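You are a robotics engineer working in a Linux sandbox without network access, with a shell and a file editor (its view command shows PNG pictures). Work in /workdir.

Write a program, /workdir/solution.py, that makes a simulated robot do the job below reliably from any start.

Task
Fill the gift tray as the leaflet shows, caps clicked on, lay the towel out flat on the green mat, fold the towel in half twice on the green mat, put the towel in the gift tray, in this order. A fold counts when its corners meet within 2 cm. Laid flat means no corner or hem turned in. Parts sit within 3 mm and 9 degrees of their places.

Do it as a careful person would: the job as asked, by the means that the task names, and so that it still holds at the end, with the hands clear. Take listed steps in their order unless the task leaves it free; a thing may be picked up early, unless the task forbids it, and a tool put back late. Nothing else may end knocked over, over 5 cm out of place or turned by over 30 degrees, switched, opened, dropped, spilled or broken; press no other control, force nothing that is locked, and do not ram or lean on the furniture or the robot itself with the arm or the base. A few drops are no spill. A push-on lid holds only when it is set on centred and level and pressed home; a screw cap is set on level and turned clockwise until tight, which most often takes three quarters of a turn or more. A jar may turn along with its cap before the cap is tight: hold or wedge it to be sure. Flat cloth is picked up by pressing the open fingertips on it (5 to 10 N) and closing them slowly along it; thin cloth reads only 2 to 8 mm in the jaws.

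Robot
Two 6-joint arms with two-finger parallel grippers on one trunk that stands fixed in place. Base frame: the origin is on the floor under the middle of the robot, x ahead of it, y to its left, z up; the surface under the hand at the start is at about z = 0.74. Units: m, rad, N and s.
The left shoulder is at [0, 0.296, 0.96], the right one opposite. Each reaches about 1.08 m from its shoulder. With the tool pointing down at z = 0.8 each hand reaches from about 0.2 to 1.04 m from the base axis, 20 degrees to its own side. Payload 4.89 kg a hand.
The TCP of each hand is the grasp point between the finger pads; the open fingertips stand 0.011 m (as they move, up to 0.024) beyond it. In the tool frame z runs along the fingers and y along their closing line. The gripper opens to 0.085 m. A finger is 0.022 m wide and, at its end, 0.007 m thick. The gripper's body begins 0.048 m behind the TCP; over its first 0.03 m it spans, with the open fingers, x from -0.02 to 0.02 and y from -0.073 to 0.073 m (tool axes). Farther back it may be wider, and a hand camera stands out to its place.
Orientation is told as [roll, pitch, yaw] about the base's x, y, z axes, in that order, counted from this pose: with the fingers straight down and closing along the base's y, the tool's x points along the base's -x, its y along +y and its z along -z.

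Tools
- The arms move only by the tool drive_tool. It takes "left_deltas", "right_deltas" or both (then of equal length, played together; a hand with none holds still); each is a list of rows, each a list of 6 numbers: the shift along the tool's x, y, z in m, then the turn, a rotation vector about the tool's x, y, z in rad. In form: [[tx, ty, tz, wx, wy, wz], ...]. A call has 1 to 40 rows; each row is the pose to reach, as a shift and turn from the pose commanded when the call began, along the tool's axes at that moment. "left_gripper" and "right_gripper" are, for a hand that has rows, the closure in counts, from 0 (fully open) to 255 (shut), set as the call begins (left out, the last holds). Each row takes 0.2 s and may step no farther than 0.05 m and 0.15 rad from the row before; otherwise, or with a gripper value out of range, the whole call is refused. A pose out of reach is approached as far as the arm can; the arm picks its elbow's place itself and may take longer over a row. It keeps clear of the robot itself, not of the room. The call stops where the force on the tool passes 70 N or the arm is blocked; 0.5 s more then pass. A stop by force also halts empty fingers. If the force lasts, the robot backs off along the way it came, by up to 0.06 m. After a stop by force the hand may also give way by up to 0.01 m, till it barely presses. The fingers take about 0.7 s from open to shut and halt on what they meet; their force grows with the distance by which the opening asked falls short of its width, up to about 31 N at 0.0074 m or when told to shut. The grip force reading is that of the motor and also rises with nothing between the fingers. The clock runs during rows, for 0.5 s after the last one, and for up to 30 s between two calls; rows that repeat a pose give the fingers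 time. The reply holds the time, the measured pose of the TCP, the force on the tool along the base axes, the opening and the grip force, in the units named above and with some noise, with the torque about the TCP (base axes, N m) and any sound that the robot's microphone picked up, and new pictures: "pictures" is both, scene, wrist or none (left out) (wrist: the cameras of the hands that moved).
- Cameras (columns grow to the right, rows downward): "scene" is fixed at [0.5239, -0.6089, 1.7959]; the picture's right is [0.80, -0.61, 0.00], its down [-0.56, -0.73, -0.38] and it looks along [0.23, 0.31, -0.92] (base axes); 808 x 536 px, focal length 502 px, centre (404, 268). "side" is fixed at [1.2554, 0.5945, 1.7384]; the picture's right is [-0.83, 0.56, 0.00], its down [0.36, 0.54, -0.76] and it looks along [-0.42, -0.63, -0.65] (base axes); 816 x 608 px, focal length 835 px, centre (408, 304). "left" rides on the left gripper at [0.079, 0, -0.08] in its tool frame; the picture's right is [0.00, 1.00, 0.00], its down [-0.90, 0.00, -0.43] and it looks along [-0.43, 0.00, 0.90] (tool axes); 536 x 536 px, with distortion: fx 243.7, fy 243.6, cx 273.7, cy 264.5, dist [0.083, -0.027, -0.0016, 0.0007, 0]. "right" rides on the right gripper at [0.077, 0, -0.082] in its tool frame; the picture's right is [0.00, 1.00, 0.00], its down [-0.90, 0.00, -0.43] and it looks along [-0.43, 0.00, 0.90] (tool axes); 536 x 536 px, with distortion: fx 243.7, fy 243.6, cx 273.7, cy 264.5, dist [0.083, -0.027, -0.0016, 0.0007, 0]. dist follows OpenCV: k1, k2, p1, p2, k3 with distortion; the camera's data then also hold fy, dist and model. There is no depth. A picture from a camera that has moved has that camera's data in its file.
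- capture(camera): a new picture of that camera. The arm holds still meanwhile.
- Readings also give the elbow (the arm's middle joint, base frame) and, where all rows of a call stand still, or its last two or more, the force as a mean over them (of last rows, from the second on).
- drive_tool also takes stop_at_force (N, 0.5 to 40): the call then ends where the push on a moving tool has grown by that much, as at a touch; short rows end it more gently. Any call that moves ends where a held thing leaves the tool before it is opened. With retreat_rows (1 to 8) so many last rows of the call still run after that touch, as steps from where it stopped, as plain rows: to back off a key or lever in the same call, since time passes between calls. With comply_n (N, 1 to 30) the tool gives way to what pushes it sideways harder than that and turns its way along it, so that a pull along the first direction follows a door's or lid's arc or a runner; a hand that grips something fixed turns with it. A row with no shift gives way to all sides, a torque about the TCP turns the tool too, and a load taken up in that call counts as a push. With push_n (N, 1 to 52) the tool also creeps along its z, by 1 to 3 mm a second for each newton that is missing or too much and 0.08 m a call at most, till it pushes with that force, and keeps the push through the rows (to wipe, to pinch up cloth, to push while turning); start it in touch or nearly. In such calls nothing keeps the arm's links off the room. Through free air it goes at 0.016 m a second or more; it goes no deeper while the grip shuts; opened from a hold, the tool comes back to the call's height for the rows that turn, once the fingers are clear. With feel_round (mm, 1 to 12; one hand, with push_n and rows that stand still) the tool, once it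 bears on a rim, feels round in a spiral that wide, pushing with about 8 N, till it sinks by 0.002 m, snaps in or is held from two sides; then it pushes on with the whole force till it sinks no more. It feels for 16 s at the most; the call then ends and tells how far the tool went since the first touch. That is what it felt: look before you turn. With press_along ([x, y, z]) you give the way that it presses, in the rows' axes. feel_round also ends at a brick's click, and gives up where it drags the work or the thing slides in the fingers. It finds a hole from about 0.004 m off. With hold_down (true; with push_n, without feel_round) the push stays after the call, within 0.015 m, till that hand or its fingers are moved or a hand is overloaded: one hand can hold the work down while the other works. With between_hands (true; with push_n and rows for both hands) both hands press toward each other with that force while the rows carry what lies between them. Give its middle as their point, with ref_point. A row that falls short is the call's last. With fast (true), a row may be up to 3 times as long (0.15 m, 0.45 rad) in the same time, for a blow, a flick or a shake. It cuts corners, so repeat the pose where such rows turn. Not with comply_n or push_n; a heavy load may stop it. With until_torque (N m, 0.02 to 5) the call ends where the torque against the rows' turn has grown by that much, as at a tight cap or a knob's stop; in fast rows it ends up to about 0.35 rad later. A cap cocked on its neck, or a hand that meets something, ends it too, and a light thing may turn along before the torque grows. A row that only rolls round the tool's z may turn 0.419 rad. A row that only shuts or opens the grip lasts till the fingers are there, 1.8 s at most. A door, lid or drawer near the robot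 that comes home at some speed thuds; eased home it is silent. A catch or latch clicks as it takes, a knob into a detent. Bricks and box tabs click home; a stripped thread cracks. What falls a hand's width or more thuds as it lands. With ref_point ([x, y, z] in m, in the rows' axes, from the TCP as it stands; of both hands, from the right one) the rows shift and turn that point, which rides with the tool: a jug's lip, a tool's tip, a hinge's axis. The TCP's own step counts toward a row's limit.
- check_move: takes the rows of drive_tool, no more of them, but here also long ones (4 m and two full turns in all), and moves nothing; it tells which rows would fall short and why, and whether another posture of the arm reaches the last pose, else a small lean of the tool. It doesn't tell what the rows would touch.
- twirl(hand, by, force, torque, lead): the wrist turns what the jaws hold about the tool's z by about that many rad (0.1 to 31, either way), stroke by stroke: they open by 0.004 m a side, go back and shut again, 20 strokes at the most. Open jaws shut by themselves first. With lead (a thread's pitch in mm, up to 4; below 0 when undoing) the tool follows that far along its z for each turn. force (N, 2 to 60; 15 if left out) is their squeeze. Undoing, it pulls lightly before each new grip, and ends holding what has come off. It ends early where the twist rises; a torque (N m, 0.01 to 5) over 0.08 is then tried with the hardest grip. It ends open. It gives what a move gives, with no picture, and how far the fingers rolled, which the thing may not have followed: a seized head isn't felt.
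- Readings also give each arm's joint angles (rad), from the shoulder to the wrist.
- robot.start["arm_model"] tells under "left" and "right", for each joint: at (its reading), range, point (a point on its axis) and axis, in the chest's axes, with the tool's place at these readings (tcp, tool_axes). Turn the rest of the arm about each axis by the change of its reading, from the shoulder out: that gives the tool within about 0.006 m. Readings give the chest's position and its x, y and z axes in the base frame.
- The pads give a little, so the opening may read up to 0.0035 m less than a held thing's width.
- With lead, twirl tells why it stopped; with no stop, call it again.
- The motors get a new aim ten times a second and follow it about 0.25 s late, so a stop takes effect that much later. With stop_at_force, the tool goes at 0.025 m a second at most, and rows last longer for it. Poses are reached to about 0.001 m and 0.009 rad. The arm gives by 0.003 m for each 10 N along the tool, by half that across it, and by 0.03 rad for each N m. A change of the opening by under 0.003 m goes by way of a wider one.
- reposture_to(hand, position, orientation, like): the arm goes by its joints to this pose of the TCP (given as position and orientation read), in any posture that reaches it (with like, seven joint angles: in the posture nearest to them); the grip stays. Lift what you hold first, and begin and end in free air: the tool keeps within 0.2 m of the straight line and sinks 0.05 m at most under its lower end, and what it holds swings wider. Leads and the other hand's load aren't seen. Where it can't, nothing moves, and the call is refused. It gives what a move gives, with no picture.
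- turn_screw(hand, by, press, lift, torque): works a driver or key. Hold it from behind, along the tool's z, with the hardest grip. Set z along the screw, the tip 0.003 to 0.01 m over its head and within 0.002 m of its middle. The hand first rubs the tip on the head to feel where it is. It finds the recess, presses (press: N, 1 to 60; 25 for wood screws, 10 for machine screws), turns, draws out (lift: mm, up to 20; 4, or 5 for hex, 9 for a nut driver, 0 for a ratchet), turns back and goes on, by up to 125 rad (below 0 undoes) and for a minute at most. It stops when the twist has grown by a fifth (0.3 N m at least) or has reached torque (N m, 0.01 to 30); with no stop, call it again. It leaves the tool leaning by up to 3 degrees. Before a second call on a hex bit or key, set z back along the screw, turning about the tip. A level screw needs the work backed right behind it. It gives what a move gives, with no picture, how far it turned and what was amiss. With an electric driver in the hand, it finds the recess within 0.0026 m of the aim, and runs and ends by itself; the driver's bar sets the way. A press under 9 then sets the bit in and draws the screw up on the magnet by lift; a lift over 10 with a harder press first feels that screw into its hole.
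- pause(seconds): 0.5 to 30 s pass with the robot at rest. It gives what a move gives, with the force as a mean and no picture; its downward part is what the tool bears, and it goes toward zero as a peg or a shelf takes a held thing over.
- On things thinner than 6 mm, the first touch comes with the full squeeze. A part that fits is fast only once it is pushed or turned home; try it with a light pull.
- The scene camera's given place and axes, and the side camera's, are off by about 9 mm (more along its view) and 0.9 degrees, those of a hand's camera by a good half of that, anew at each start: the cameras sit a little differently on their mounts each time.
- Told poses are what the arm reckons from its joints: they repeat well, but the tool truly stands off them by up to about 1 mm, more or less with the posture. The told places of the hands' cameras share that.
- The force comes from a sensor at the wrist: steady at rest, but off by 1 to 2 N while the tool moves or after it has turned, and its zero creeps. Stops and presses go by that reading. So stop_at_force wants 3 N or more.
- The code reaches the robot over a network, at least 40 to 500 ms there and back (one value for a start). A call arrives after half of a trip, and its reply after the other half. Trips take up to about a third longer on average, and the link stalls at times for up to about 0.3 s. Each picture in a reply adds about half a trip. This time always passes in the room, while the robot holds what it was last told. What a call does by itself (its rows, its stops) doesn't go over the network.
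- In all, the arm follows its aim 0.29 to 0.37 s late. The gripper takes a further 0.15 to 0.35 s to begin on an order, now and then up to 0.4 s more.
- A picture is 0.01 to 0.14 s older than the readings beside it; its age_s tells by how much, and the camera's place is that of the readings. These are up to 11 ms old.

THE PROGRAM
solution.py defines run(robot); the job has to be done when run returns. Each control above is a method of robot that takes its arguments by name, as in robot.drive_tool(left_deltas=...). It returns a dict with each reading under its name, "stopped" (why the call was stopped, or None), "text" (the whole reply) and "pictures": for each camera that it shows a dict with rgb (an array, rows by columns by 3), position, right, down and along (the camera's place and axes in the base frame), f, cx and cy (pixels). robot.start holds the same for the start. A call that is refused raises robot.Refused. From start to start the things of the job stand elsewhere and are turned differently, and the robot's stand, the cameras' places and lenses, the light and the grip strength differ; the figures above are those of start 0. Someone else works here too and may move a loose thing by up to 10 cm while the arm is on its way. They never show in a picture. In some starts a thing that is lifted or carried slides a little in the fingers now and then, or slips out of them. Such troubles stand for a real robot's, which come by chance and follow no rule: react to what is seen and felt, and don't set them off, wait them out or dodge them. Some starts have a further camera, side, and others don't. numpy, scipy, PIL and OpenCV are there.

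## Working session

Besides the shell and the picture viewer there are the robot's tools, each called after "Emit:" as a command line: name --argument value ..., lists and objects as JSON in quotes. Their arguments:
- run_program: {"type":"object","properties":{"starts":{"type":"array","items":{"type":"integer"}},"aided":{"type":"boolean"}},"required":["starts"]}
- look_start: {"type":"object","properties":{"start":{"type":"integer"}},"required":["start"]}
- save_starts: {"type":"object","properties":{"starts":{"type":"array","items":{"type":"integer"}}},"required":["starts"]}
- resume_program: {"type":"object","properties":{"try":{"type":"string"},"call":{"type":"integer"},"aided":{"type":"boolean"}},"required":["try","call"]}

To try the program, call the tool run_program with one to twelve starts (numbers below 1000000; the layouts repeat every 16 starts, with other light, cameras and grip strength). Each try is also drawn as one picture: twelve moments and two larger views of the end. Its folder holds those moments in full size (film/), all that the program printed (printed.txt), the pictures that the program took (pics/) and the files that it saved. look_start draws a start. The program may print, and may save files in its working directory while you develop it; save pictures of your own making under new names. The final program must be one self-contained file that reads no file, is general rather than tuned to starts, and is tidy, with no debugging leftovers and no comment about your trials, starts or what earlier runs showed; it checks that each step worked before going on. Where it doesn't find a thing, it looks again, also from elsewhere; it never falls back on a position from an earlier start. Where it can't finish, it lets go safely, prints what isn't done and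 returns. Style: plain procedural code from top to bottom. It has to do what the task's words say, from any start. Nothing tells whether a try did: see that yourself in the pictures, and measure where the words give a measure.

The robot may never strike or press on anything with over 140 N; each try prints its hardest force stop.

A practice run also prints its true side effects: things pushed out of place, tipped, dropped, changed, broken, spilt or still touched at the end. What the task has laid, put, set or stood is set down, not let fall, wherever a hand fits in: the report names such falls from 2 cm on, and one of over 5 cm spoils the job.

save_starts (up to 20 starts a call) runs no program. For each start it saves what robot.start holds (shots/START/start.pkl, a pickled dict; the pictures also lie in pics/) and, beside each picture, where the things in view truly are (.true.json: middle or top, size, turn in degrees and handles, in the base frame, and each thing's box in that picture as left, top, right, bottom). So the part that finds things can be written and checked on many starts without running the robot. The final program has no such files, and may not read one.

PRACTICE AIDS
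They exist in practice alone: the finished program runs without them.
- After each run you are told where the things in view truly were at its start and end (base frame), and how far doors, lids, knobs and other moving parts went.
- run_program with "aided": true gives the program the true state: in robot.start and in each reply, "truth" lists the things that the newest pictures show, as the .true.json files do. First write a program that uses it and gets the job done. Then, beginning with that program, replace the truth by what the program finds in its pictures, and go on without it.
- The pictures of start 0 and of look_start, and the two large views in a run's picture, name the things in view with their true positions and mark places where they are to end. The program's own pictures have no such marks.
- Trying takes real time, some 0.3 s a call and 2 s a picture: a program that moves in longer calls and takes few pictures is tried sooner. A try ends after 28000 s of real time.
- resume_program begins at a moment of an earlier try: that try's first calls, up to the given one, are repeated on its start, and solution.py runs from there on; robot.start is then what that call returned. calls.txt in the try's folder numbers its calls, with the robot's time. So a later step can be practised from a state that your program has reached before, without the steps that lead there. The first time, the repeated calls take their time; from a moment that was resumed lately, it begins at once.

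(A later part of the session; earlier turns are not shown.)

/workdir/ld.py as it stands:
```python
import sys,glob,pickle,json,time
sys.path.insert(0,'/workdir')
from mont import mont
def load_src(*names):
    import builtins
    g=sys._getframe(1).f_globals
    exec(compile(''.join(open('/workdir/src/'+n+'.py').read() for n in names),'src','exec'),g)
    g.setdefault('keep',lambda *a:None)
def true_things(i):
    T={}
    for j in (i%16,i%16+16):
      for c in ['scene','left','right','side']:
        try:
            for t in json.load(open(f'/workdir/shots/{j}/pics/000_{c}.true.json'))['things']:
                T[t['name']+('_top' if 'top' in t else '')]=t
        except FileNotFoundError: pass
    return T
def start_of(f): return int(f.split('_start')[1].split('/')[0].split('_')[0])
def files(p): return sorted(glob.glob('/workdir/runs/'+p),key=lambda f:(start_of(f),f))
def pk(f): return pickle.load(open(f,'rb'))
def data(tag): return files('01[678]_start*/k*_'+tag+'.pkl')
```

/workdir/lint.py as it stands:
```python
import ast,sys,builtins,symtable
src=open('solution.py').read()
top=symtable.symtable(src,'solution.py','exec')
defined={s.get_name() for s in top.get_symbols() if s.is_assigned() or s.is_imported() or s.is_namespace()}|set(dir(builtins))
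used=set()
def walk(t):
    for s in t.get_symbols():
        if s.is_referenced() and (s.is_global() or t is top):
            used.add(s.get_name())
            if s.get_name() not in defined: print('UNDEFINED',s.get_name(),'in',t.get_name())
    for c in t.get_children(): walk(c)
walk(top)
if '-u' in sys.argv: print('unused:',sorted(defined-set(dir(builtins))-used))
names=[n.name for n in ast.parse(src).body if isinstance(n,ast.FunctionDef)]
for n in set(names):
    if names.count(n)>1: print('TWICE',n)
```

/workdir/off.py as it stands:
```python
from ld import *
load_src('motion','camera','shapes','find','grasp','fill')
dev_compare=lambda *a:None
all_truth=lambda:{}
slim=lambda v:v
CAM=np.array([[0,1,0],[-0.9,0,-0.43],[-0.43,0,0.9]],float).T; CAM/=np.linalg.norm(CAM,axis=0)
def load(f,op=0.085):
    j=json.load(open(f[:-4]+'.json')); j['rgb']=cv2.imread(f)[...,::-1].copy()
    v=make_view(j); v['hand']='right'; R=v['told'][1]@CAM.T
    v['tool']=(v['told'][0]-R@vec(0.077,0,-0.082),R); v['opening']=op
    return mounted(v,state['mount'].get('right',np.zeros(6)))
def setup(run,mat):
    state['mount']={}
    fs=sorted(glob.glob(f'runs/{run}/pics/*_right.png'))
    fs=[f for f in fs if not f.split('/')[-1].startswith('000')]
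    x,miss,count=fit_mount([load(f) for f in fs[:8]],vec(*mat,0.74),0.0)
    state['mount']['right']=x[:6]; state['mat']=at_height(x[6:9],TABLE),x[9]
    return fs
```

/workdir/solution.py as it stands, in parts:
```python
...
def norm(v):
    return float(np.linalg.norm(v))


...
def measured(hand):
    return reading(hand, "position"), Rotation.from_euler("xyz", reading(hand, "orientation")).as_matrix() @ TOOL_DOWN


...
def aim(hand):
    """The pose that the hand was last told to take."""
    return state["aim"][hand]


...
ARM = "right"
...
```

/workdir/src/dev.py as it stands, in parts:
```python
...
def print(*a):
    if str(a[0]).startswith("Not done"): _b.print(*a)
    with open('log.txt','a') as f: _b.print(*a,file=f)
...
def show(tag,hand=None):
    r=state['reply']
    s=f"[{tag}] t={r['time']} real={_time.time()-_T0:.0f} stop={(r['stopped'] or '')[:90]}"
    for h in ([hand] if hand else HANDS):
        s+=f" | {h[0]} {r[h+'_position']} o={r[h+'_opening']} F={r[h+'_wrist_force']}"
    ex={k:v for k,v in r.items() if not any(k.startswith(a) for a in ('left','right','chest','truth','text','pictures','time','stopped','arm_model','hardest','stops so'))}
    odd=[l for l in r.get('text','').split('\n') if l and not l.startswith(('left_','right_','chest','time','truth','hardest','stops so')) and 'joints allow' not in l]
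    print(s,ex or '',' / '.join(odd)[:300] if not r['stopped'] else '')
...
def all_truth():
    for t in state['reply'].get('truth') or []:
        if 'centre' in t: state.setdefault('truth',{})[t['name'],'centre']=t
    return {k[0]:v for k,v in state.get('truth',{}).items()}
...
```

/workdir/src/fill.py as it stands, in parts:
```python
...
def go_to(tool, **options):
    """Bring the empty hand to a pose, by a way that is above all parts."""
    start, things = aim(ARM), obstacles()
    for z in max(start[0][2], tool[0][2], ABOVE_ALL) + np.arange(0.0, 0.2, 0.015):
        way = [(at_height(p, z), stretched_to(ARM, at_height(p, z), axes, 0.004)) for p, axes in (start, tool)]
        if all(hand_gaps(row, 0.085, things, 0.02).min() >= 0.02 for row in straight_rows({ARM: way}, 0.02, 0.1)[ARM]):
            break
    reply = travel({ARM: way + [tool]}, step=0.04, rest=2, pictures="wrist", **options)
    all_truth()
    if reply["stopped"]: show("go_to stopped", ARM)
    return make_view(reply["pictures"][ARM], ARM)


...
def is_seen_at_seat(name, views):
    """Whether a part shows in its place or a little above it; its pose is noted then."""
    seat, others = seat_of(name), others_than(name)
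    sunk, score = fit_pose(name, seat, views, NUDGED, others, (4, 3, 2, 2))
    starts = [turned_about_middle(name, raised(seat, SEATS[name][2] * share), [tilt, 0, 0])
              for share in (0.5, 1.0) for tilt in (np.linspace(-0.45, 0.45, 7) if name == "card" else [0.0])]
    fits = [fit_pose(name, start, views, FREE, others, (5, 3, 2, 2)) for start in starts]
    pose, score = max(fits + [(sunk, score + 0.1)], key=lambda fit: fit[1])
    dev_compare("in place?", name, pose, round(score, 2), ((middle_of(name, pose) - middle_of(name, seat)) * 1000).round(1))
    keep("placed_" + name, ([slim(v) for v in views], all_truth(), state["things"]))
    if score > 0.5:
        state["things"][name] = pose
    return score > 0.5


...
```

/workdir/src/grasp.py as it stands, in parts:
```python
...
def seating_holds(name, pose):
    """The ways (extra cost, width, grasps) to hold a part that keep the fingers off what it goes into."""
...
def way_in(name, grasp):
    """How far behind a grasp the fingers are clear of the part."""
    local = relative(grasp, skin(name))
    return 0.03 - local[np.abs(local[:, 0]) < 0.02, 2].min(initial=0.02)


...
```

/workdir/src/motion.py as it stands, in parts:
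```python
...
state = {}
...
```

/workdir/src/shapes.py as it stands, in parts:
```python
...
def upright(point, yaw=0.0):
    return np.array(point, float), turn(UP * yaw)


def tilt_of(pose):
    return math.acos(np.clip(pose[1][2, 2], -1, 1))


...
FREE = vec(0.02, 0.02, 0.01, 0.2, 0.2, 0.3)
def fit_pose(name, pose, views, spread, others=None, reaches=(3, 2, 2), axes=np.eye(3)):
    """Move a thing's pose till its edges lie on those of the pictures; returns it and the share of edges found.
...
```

```bash
cd /workdir; sed -n 114,187p src/motion.py; awk '$1>=56 && $1<=79' runs/058_start69/calls.txt | tr '\n' ';'; cat > t47.py <<'E'
from off import *
fs=setup('058_start69',(0.825,-0.09))
views=[load('runs/058_start69/pics/%03d_right.png'%n) for n in (98,99)]
state['things']={}
p,sc=fit_pose('bottle',upright((0.725,-0.69,0.751)),views,FREE,{},(5,3,2,2)); print(p[0],math.degrees(tilt_of(p)),sc)
for n in (103,115,132): v=load('runs/058_start69/pics/%03d_right.png'%n); print(v['tool'][0], v['tool'][1][:,2])
for e,w,g in seating_holds('bottle',p)[9:14]: print(g[0][0], way_in('bottle',g[0]))
E
timeout 30 python t47.py
```

```text
def tilt_and_yaw(hand, point, axes):
    """Split tool axes into a tilt off the plumb line and a yaw that the last joint can take."""
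    swing = np.cross(-UP, axes[:, 2])
    tilt = unit(swing) * math.atan2(norm(swing), -axes[2, 2])
    direction = arm_posture(hand, point, axes)[0]
    return tilt, direction + wrap(bearing(-(turn(-tilt) @ axes)[:, 0]) - direction)


# ---------------------------------------------------------------- moving the arms

def note(reply):
    state["reply"] = reply
    state["snapped"] |= "snap" in str(reply.get("heard"))
    return reply


def reading(hand, name):
    return np.array(state["reply"][hand + "_" + name], float)


def measured(hand):
    return reading(hand, "position"), Rotation.from_euler("xyz", reading(hand, "orientation")).as_matrix() @ TOOL_DOWN


def opening(hand):
    return float(reading(hand, "opening"))


def aim(hand):
    """The pose that the hand was last told to take."""
    return state["aim"][hand]


def drive(poses, grips=None, **options):
    """Play absolute poses, one per row, as calls of drive_tool; ends early when a call is stopped."""
    length = len(next(iter(poses.values())))
    for first in range(0, length, 40):
        arguments = dict(options)
        for hand, rows in poses.items():
            p0, r0 = aim(hand)
            arguments[hand + "_deltas"] = [
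                [float(x) for x in np.r_[r0.T @ (p - p0), r0.T @ turn_between(r0, r)]] for p, r in rows[first:first + 40]]
            if grips and hand in grips:
                arguments[hand + "_gripper"] = grips[hand]
        reply = note(state["robot"].drive_tool(**arguments))
        for hand, rows in poses.items():
            p, r = rows[first:first + 40][-1]
            seen_p, seen_r = measured(hand)
            yielded = reply["stopped"] or "push_n" in options or "comply_n" in options
            lost = norm(seen_p - p) > 0.006 or norm(turn_between(seen_r, r)) > 0.04
            state["aim"][hand] = (seen_p, seen_r) if yielded or lost else (p, r)
        if reply["stopped"]:
            break
    return reply


def straight_rows(paths, step=0.045, turn_step=0.13):
    """Rows in straight lines through the poses of each hand, all hands in step; the first pose is left out."""
    def coordinates(hand, point, axes):
        point = np.asarray(point, float)
        tilt, yaw = tilt_and_yaw(hand, point, axes)
        return np.r_[point, tilt, yaw]

    rows = {hand: [] for hand in paths}
    stops = np.array([[coordinates(hand, *pose) for pose in path] for hand, path in paths.items()]).swapaxes(0, 1)
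    for here, legs in zip(stops, np.diff(stops, axis=0)):
        count = int(max(max(norm(leg[:3]) / step, norm(leg[3:]) / turn_step) for leg in legs)) + 1
        for hand, start, leg in zip(paths, here, legs):
            rows[hand] += [(c[:3], turn(c[3:6]) @ hand_axes(c[6])) for c in np.linspace(start, start + leg, count + 1)[1:]]
    return rows


56 188.9 s drive_tool;57 191.8 s drive_tool;58 197.5 s drive_tool;59 200.0 s drive_tool;60 202.4 s drive_tool;61 211.2 s drive_tool;62 212.6 s drive_tool;63 214.4 s drive_tool;64 216.8 s drive_tool;65 219.3 s drive_tool;66 220.7 s drive_tool;67 223.5 s drive_tool;68 227.2 s drive_tool;69 229.8 s drive_tool;70 233.4 s drive_tool;71 237.2 s drive_tool;72 240.8 s drive_tool;73 245.4 s drive_tool;74 248.3 s drive_tool;75 252.6 s drive_tool;76 256.1 s drive_tool;77 258.1 s drive_tool;78 261.7 s drive_tool;79 264.9 s drive_tool;[ 0.72547042 -0.68919236  0.75114113] 0.224030203540204 0.6103807992213325
[ 0.71244735 -0.68414163  0.85441082] [ 0.19230973 -0.05703274 -0.97967558]
[ 0.71146454 -0.68514517  0.85467757] [ 0.19446582 -0.0377134  -0.98018404]
[ 0.71147938 -0.68510817  0.8543512 ] [ 0.189869   -0.04262744 -0.98088361]
[0.00307739 0.         0.05920713] 0.05232376137183752
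[0.00154642 0.         0.05847082] 0.05255203439759453
[0.      0.      0.05749] 0.05251
[-0.00154642  0.          0.05847082] 0.05255203439759453
[-0.00307739  0.          0.05920713] 0.05232376137183752
```

```bash
cd /workdir; python - <<'E'
s=open('src/fill.py').read()
a='''    all_truth()
    if reply["stopped"]: show("go_to stopped", ARM)
'''
assert a in s
s=s.replace(a,a+'''    if norm(measured(ARM)[0] - aim(ARM)[0]) > 0.002:
        state["aim"][ARM] = measured(ARM)[0], aim(ARM)[1]
''')
a='max(fits + [(sunk, score + 0.1)], key'
assert a in s
s=s.replace(a,'max(fits + [(sunk, score + (0.04 if name == "case" else 0.1))], key')
open('src/fill.py','w').write(s)
E
python strip.py; python lint.py -u; cp solution.py clean_v3.py; diff clean_v2.py solution.py; python -c "import solution"
```

```text
unused: ['run']
1173a1174,1175
>     if norm(measured(ARM)[0] - aim(ARM)[0]) > 0.002:
>         state["aim"][ARM] = measured(ARM)[0], aim(ARM)[1]
1265c1267
<     pose, score = max(fits + [(sunk, score + 0.1)], key=lambda fit: fit[1])
---
>     pose, score = max(fits + [(sunk, score + (0.04 if name == "case" else 0.1))], key=lambda fit: fit[1])
```

Emit:
run_program --starts '[72,73,74,76,77,78,81,85]'

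```text
start 72: the program ran to its end; ended at 805 s after 251 calls; force stops 0; side effects: none; picture: runs/060_start72/film.png
truly, at the start (base frame, m): cork insert middle [0.884, -0.691, 0.767], turned 16.0 degrees; mist bottle middle [0.676, -0.675, 0.791], turned -57.0 degrees; balm tin middle [0.75, -0.76, 0.756], turned 64.0 degrees; gift case middle [1.002, -0.601, 0.749], turned 20.0 degrees; gift card middle [0.637, -0.685, 0.777], turned -180.0 degrees; mist cap middle [0.657, -0.581, 0.762], turned 98.0 degrees; balm lid middle [0.735, -0.655, 0.757], turned 29.0 degrees; towel middle [0.779, -0.147, 0.76], its own corners [[0.7, -0.186, 0.771], [0.658, -0.115, 0.743], [0.708, -0.106, 0.753], [0.841, -0.253, 0.752]], 26% lying open; green mat top [0.775, -0.09, 0.74], turned 90.0 degrees; gift tray top [0.753, -0.445, 0.746], turned -90.0 degrees
truly, at the end (base frame, m): cork insert middle [0.922, -0.445, 0.762], turned -89.0 degrees; mist bottle middle [0.924, -0.507, 0.796], turned -92.0 degrees; balm tin middle [0.922, -0.458, 0.782], turned 116.0 degrees; gift case middle [0.921, -0.405, 0.78], turned -89.0 degrees; gift card middle [0.922, -0.369, 0.786], turned -89.0 degrees; mist cap middle [0.924, -0.507, 0.83], turned 142.0 degrees; balm lid middle [0.922, -0.458, 0.798], turned 14.0 degrees; towel middle [0.751, -0.45, 0.76], its own corners [[0.648, -0.506, 0.762], [0.659, -0.513, 0.77], [0.648, -0.514, 0.749], [0.645, -0.509, 0.756]], 26% lying open; green mat top [0.775, -0.09, 0.74], turned 90.0 degrees; gift tray top [0.753, -0.445, 0.746], turned -90.0 degrees

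start 73: the program ran to its end; ended at 1086 s after 305 calls; force stops 0; side effects: none; picture: runs/060_start73/film.png
truly, at the start (base frame, m): cork insert middle [0.856, -0.736, 0.762], turned -150.0 degrees; mist bottle middle [0.671, -0.598, 0.791], turned -3.0 degrees; balm tin middle [0.617, -0.568, 0.767], turned 59.0 degrees; gift case middle [0.987, -0.568, 0.749], turned 160.0 degrees; gift card middle [0.637, -0.635, 0.777], turned -180.0 degrees; mist cap middle [0.59, -0.638, 0.753], turned -82.0 degrees; balm lid middle [0.702, -0.754, 0.746], turned 153.0 degrees; towel middle [0.815, -0.017, 0.76], its own corners [[0.709, -0.053, 0.757], [0.699, 0.033, 0.743], [0.747, 0.031, 0.752], [0.891, -0.101, 0.746]], 26% lying open; green mat top [0.775, -0.04, 0.74], turned 90.0 degrees; gift tray top [0.753, -0.395, 0.746], turned -90.0 degrees
truly, at the end (base frame, m): cork insert middle [0.926, -0.396, 0.762], turned -91.0 degrees; mist bottle middle [0.926, -0.459, 0.796], turned -48.0 degrees; balm tin middle [0.926, -0.408, 0.782], turned 68.0 degrees; gift case middle [0.928, -0.356, 0.78], turned -91.0 degrees; gift card middle [0.745, -0.374, 0.747], turned 157.0 degrees; mist cap middle [0.926, -0.459, 0.83], turned 174.0 degrees; balm lid middle [0.926, -0.408, 0.798], turned 155.0 degrees; towel middle [0.815, -0.017, 0.76], its own corners [[0.709, -0.053, 0.757], [0.699, 0.033, 0.743], [0.747, 0.031, 0.752], [0.891, -0.101, 0.746]], 26% lying open; green mat top [0.775, -0.04, 0.74], turned 90.0 degrees; gift tray top [0.758, -0.396, 0.746], turned -90.0 degrees
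Not done (the card does not sit in its place): the card is not in its place, the towel is not folded in the tray.

start 74: the program ran to its end; ended at 1615 s after 468 calls; force stops 0; side effects: none; picture: runs/060_start74/film.png
truly, at the start (base frame, m): cork insert middle [1.028, -0.635, 0.764], turned 72.0 degrees; mist bottle middle [0.796, -0.668, 0.791], turned 2.0 degrees; balm tin middle [0.875, -0.735, 0.756], turned 180.0 degrees; gift case middle [0.913, -0.553, 0.76], turned 47.0 degrees; gift card middle [0.69, -0.642, 0.777], turned -177.0 degrees; mist cap middle [0.727, -0.725, 0.751], turned -121.0 degrees; balm lid middle [0.748, -0.575, 0.757], turned -92.0 degrees; towel middle [0.851, 0.026, 0.759], its own corners [[0.759, 0.039, 0.769], [0.76, 0.113, 0.743], [0.807, 0.098, 0.753], [0.85, -0.099, 0.75]], 27% lying open; green mat top [0.825, -0.04, 0.74], turned 90.0 degrees; gift tray top [0.803, -0.395, 0.746], turned -90.0 degrees
truly, at the end (base frame, m): cork insert middle [0.972, -0.393, 0.762], turned -90.0 degrees; mist bottle middle [0.972, -0.455, 0.796], turned 29.0 degrees; balm tin middle [0.972, -0.405, 0.782], turned -173.0 degrees; gift case middle [0.972, -0.353, 0.78], turned -90.0 degrees; gift card middle [0.972, -0.317, 0.786], turned 90.0 degrees; mist cap middle [0.972, -0.455, 0.83], turned -93.0 degrees; balm lid middle [0.972, -0.405, 0.798], turned -130.0 degrees; towel middle [0.796, -0.395, 0.761], its own corners [[0.69, -0.45, 0.761], [0.701, -0.455, 0.768], [0.693, -0.45, 0.749], [0.7, -0.457, 0.755]], 26% lying open; green mat top [0.825, -0.04, 0.74], turned 90.0 degrees; gift tray top [0.804, -0.393, 0.746], turned -90.0 degrees

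start 76: the program ran to its end; ended at 797 s after 253 calls; force stops 0; side effects: none; picture: runs/060_start76/film.png
truly, at the start (base frame, m): cork insert middle [0.897, -0.692, 0.767], turned 168.0 degrees; mist bottle middle [0.953, -0.593, 0.791], turned -60.0 degrees; balm tin middle [0.841, -0.773, 0.756], turned -22.0 degrees; gift case middle [0.779, -0.779, 0.749], turned -108.0 degrees; gift card middle [0.637, -0.685, 0.777], turned -180.0 degrees; mist cap middle [0.583, -0.65, 0.751], turned 123.0 degrees; balm lid middle [0.736, -0.646, 0.757], turned 133.0 degrees; towel middle [0.731, -0.05, 0.76], its own corners [[0.658, -0.105, 0.77], [0.605, -0.041, 0.743], [0.653, -0.031, 0.754], [0.817, -0.142, 0.752]], 28% lying open; green mat top [0.775, -0.09, 0.74], turned 90.0 degrees; gift tray top [0.753, -0.445, 0.746], turned -90.0 degrees
truly, at the end (base frame, m): cork insert middle [0.924, -0.443, 0.762], turned -90.0 degrees; mist bottle middle [0.924, -0.504, 0.796], turned -98.0 degrees; balm tin middle [0.924, -0.454, 0.782], turned -6.0 degrees; gift case middle [0.924, -0.403, 0.78], turned -90.0 degrees; gift card middle [0.924, -0.367, 0.786], turned -90.0 degrees; mist cap middle [0.924, -0.504, 0.83], turned 134.0 degrees; balm lid middle [0.924, -0.454, 0.798], turned 111.0 degrees; towel middle [0.752, -0.447, 0.76], its own corners [[0.645, -0.5, 0.762], [0.655, -0.509, 0.772], [0.648, -0.503, 0.749], [0.644, -0.5, 0.756]], 27% lying open; green mat top [0.775, -0.09, 0.74], turned 90.0 degrees; gift tray top [0.754, -0.444, 0.746], turned -90.0 degrees

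start 77: the program ran to its end; ended at 886 s after 245 calls; force stops 0; side effects: none; picture: runs/060_start77/film.png
truly, at the start (base frame, m): cork insert middle [0.942, -0.686, 0.767], turned 3.0 degrees; mist bottle middle [0.752, -0.677, 0.791], turned -134.0 degrees; balm tin middle [0.804, -0.752, 0.756], turned 9.0 degrees; gift case middle [0.694, -0.602, 0.76], turned -19.0 degrees; gift card middle [0.62, -0.683, 0.777], turned 178.0 degrees; mist cap middle [0.648, -0.77, 0.751], turned -24.0 degrees; balm lid middle [0.781, -0.605, 0.757], turned 81.0 degrees; towel middle [0.787, -0.021, 0.761], its own corners [[0.695, -0.04, 0.772], [0.674, 0.039, 0.743], [0.737, 0.04, 0.749], [0.83, -0.132, 0.749]], 27% lying open; green mat top [0.775, -0.09, 0.74], turned 90.0 degrees; gift tray top [0.753, -0.445, 0.746], turned -90.0 degrees; gift tray middle [0.785, -0.445, 0.752], turned -90.0 degrees; gift board middle [0.769, -0.654, 0.75], turned 178.0 degrees
truly, at the end (base frame, m): cork insert middle [0.924, -0.444, 0.762], turned -91.0 degrees; mist bottle middle [0.923, -0.506, 0.796], turned -159.0 degrees; balm tin middle [0.924, -0.456, 0.782], turned 78.0 degrees; gift case middle [0.925, -0.404, 0.78], turned -91.0 degrees; gift card middle [0.926, -0.368, 0.786], turned -91.0 degrees; mist cap middle [0.923, -0.506, 0.83], turned 6.0 degrees; balm lid middle [0.924, -0.456, 0.798], turned 45.0 degrees; towel middle [0.749, -0.446, 0.759], its own corners [[0.64, -0.499, 0.762], [0.651, -0.505, 0.77], [0.646, -0.503, 0.749], [0.641, -0.501, 0.756]], 26% lying open; green mat top [0.775, -0.09, 0.74], turned 90.0 degrees; gift tray top [0.756, -0.444, 0.746], turned -90.0 degrees

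start 78: the program ran to its end; ended at 830 s after 245 calls; force stops 0; side effects: none; picture: runs/060_start78/film.png
truly, at the start (base frame, m): cork insert middle [0.824, -0.72, 0.767], turned 36.0 degrees; mist bottle middle [0.662, -0.747, 0.78], turned -76.0 degrees; balm tin middle [1.003, -0.718, 0.767], turned 43.0 degrees; gift case middle [0.885, -0.604, 0.76], turned -33.0 degrees; gift card middle [0.687, -0.685, 0.777], turned -180.0 degrees; mist cap middle [0.749, -0.588, 0.762], turned -127.0 degrees; balm lid middle [0.64, -0.607, 0.746], turned -93.0 degrees; towel middle [0.786, -0.083, 0.761], its own corners [[0.685, -0.064, 0.763], [0.703, 0.014, 0.743], [0.753, -0.01, 0.753], [0.781, -0.212, 0.748]], 27% lying open; green mat top [0.825, -0.09, 0.74], turned 90.0 degrees; gift tray top [0.803, -0.445, 0.746], turned -90.0 degrees
truly, at the end (base frame, m): cork insert middle [0.971, -0.445, 0.762], turned -90.0 degrees; mist bottle middle [0.971, -0.507, 0.796], turned 1.0 degrees; balm tin middle [0.971, -0.458, 0.782], turned 49.0 degrees; gift case middle [0.97, -0.406, 0.78], turned -90.0 degrees; gift card middle [0.971, -0.369, 0.786], turned -90.0 degrees; mist cap middle [0.971, -0.507, 0.83], turned -100.0 degrees; balm lid middle [0.971, -0.458, 0.798], turned -140.0 degrees; towel middle [0.794, -0.448, 0.76], its own corners [[0.686, -0.501, 0.761], [0.696, -0.511, 0.768], [0.693, -0.506, 0.749], [0.686, -0.502, 0.756]], 26% lying open; green mat top [0.825, -0.09, 0.74], turned 90.0 degrees; gift tray top [0.803, -0.445, 0.746], turned -90.0 degrees

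start 81: the program ran to its end; ended at 1092 s after 342 calls; force stops 1, the hardest at 70 N; side effects: none; picture: runs/060_start81/film.png
truly, at the start (base frame, m): cork insert middle [0.854, -0.766, 0.764], turned 122.0 degrees; mist bottle middle [0.686, -0.744, 0.78], turned -60.0 degrees; balm tin middle [0.899, -0.581, 0.767], turned 97.0 degrees; gift case middle [0.995, -0.568, 0.749], turned -15.0 degrees; gift card middle [0.637, -0.685, 0.777], turned -180.0 degrees; mist cap middle [0.591, -0.591, 0.751], turned -101.0 degrees; balm lid middle [0.83, -0.616, 0.757], turned -142.0 degrees; towel middle [0.741, -0.078, 0.76], its own corners [[0.652, -0.103, 0.772], [0.629, -0.022, 0.743], [0.679, -0.021, 0.751], [0.788, -0.197, 0.755]], 28% lying open; green mat top [0.775, -0.09, 0.74], turned 90.0 degrees; gift tray top [0.753, -0.445, 0.746], turned -90.0 degrees; gift board middle [0.785, -0.65, 0.75], turned -180.0 degrees; gift tray middle [0.785, -0.445, 0.752], turned -90.0 degrees
truly, at the end (base frame, m): cork insert middle [0.922, -0.444, 0.762], turned -90.0 degrees; mist bottle middle [0.923, -0.506, 0.796], turned -87.0 degrees; balm tin middle [0.922, -0.457, 0.782], turned 150.0 degrees; gift case middle [0.923, -0.404, 0.78], turned -90.0 degrees; gift card middle [0.923, -0.368, 0.786], turned -90.0 degrees; mist cap middle [0.923, -0.506, 0.83], turned -113.0 degrees; balm lid middle [0.922, -0.457, 0.798], turned -175.0 degrees; towel middle [0.747, -0.45, 0.76], its own corners [[0.648, -0.512, 0.755], [0.646, -0.514, 0.749], [0.651, -0.512, 0.766], [0.641, -0.505, 0.763]], 26% lying open; green mat top [0.775, -0.09, 0.74], turned 90.0 degrees; gift tray top [0.753, -0.445, 0.746], turned -90.0 degrees

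start 85: the program ran to its end; ended at 965 s after 289 calls; force stops 0; side effects: none; picture: runs/060_start85/film.png
truly, at the start (base frame, m): cork insert middle [0.9, -0.686, 0.767], turned -180.0 degrees; mist bottle middle [0.725, -0.69, 0.791], turned -33.0 degrees; balm tin middle [0.855, -0.754, 0.756], turned 28.0 degrees; gift case middle [1.038, -0.652, 0.749], turned 125.0 degrees; gift card middle [0.687, -0.685, 0.777], turned -180.0 degrees; mist cap middle [0.772, -0.621, 0.762], turned -159.0 degrees; balm lid middle [0.833, -0.587, 0.757], turned 171.0 degrees; towel middle [0.845, -0.15, 0.761], its own corners [[0.759, -0.184, 0.771], [0.726, -0.11, 0.743], [0.779, -0.092, 0.772], [0.89, -0.255, 0.751]], 27% lying open; green mat top [0.825, -0.09, 0.74], turned 90.0 degrees; gift tray top [0.803, -0.445, 0.746], turned -90.0 degrees
truly, at the end (base frame, m): cork insert middle [0.972, -0.441, 0.762], turned -89.0 degrees; mist bottle middle [0.974, -0.503, 0.796], turned 1.0 degrees; balm tin middle [0.972, -0.453, 0.782], turned 91.0 degrees; gift case middle [0.972, -0.401, 0.78], turned -89.0 degrees; gift card middle [0.97, -0.365, 0.786], turned -88.0 degrees; mist cap middle [0.974, -0.503, 0.83], turned -159.0 degrees; balm lid middle [0.972, -0.453, 0.798], turned -178.0 degrees; towel middle [0.793, -0.447, 0.76], its own corners [[0.685, -0.504, 0.763], [0.695, -0.51, 0.774], [0.693, -0.503, 0.749], [0.686, -0.501, 0.757]], 27% lying open; green mat top [0.825, -0.09, 0.74], turned 90.0 degrees; gift tray top [0.804, -0.443, 0.746], turned -90.0 degrees
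```

```bash
cd /workdir; for d in runs/060_*; do echo $d $(cat $d/printed.txt); done
```

```text
runs/060_start72
runs/060_start73 Not done (the card does not sit in its place): the card is not in its place, the towel is not folded in the tray.
runs/060_start74
runs/060_start76
runs/060_start77
runs/060_start78
runs/060_start81
runs/060_start85
```

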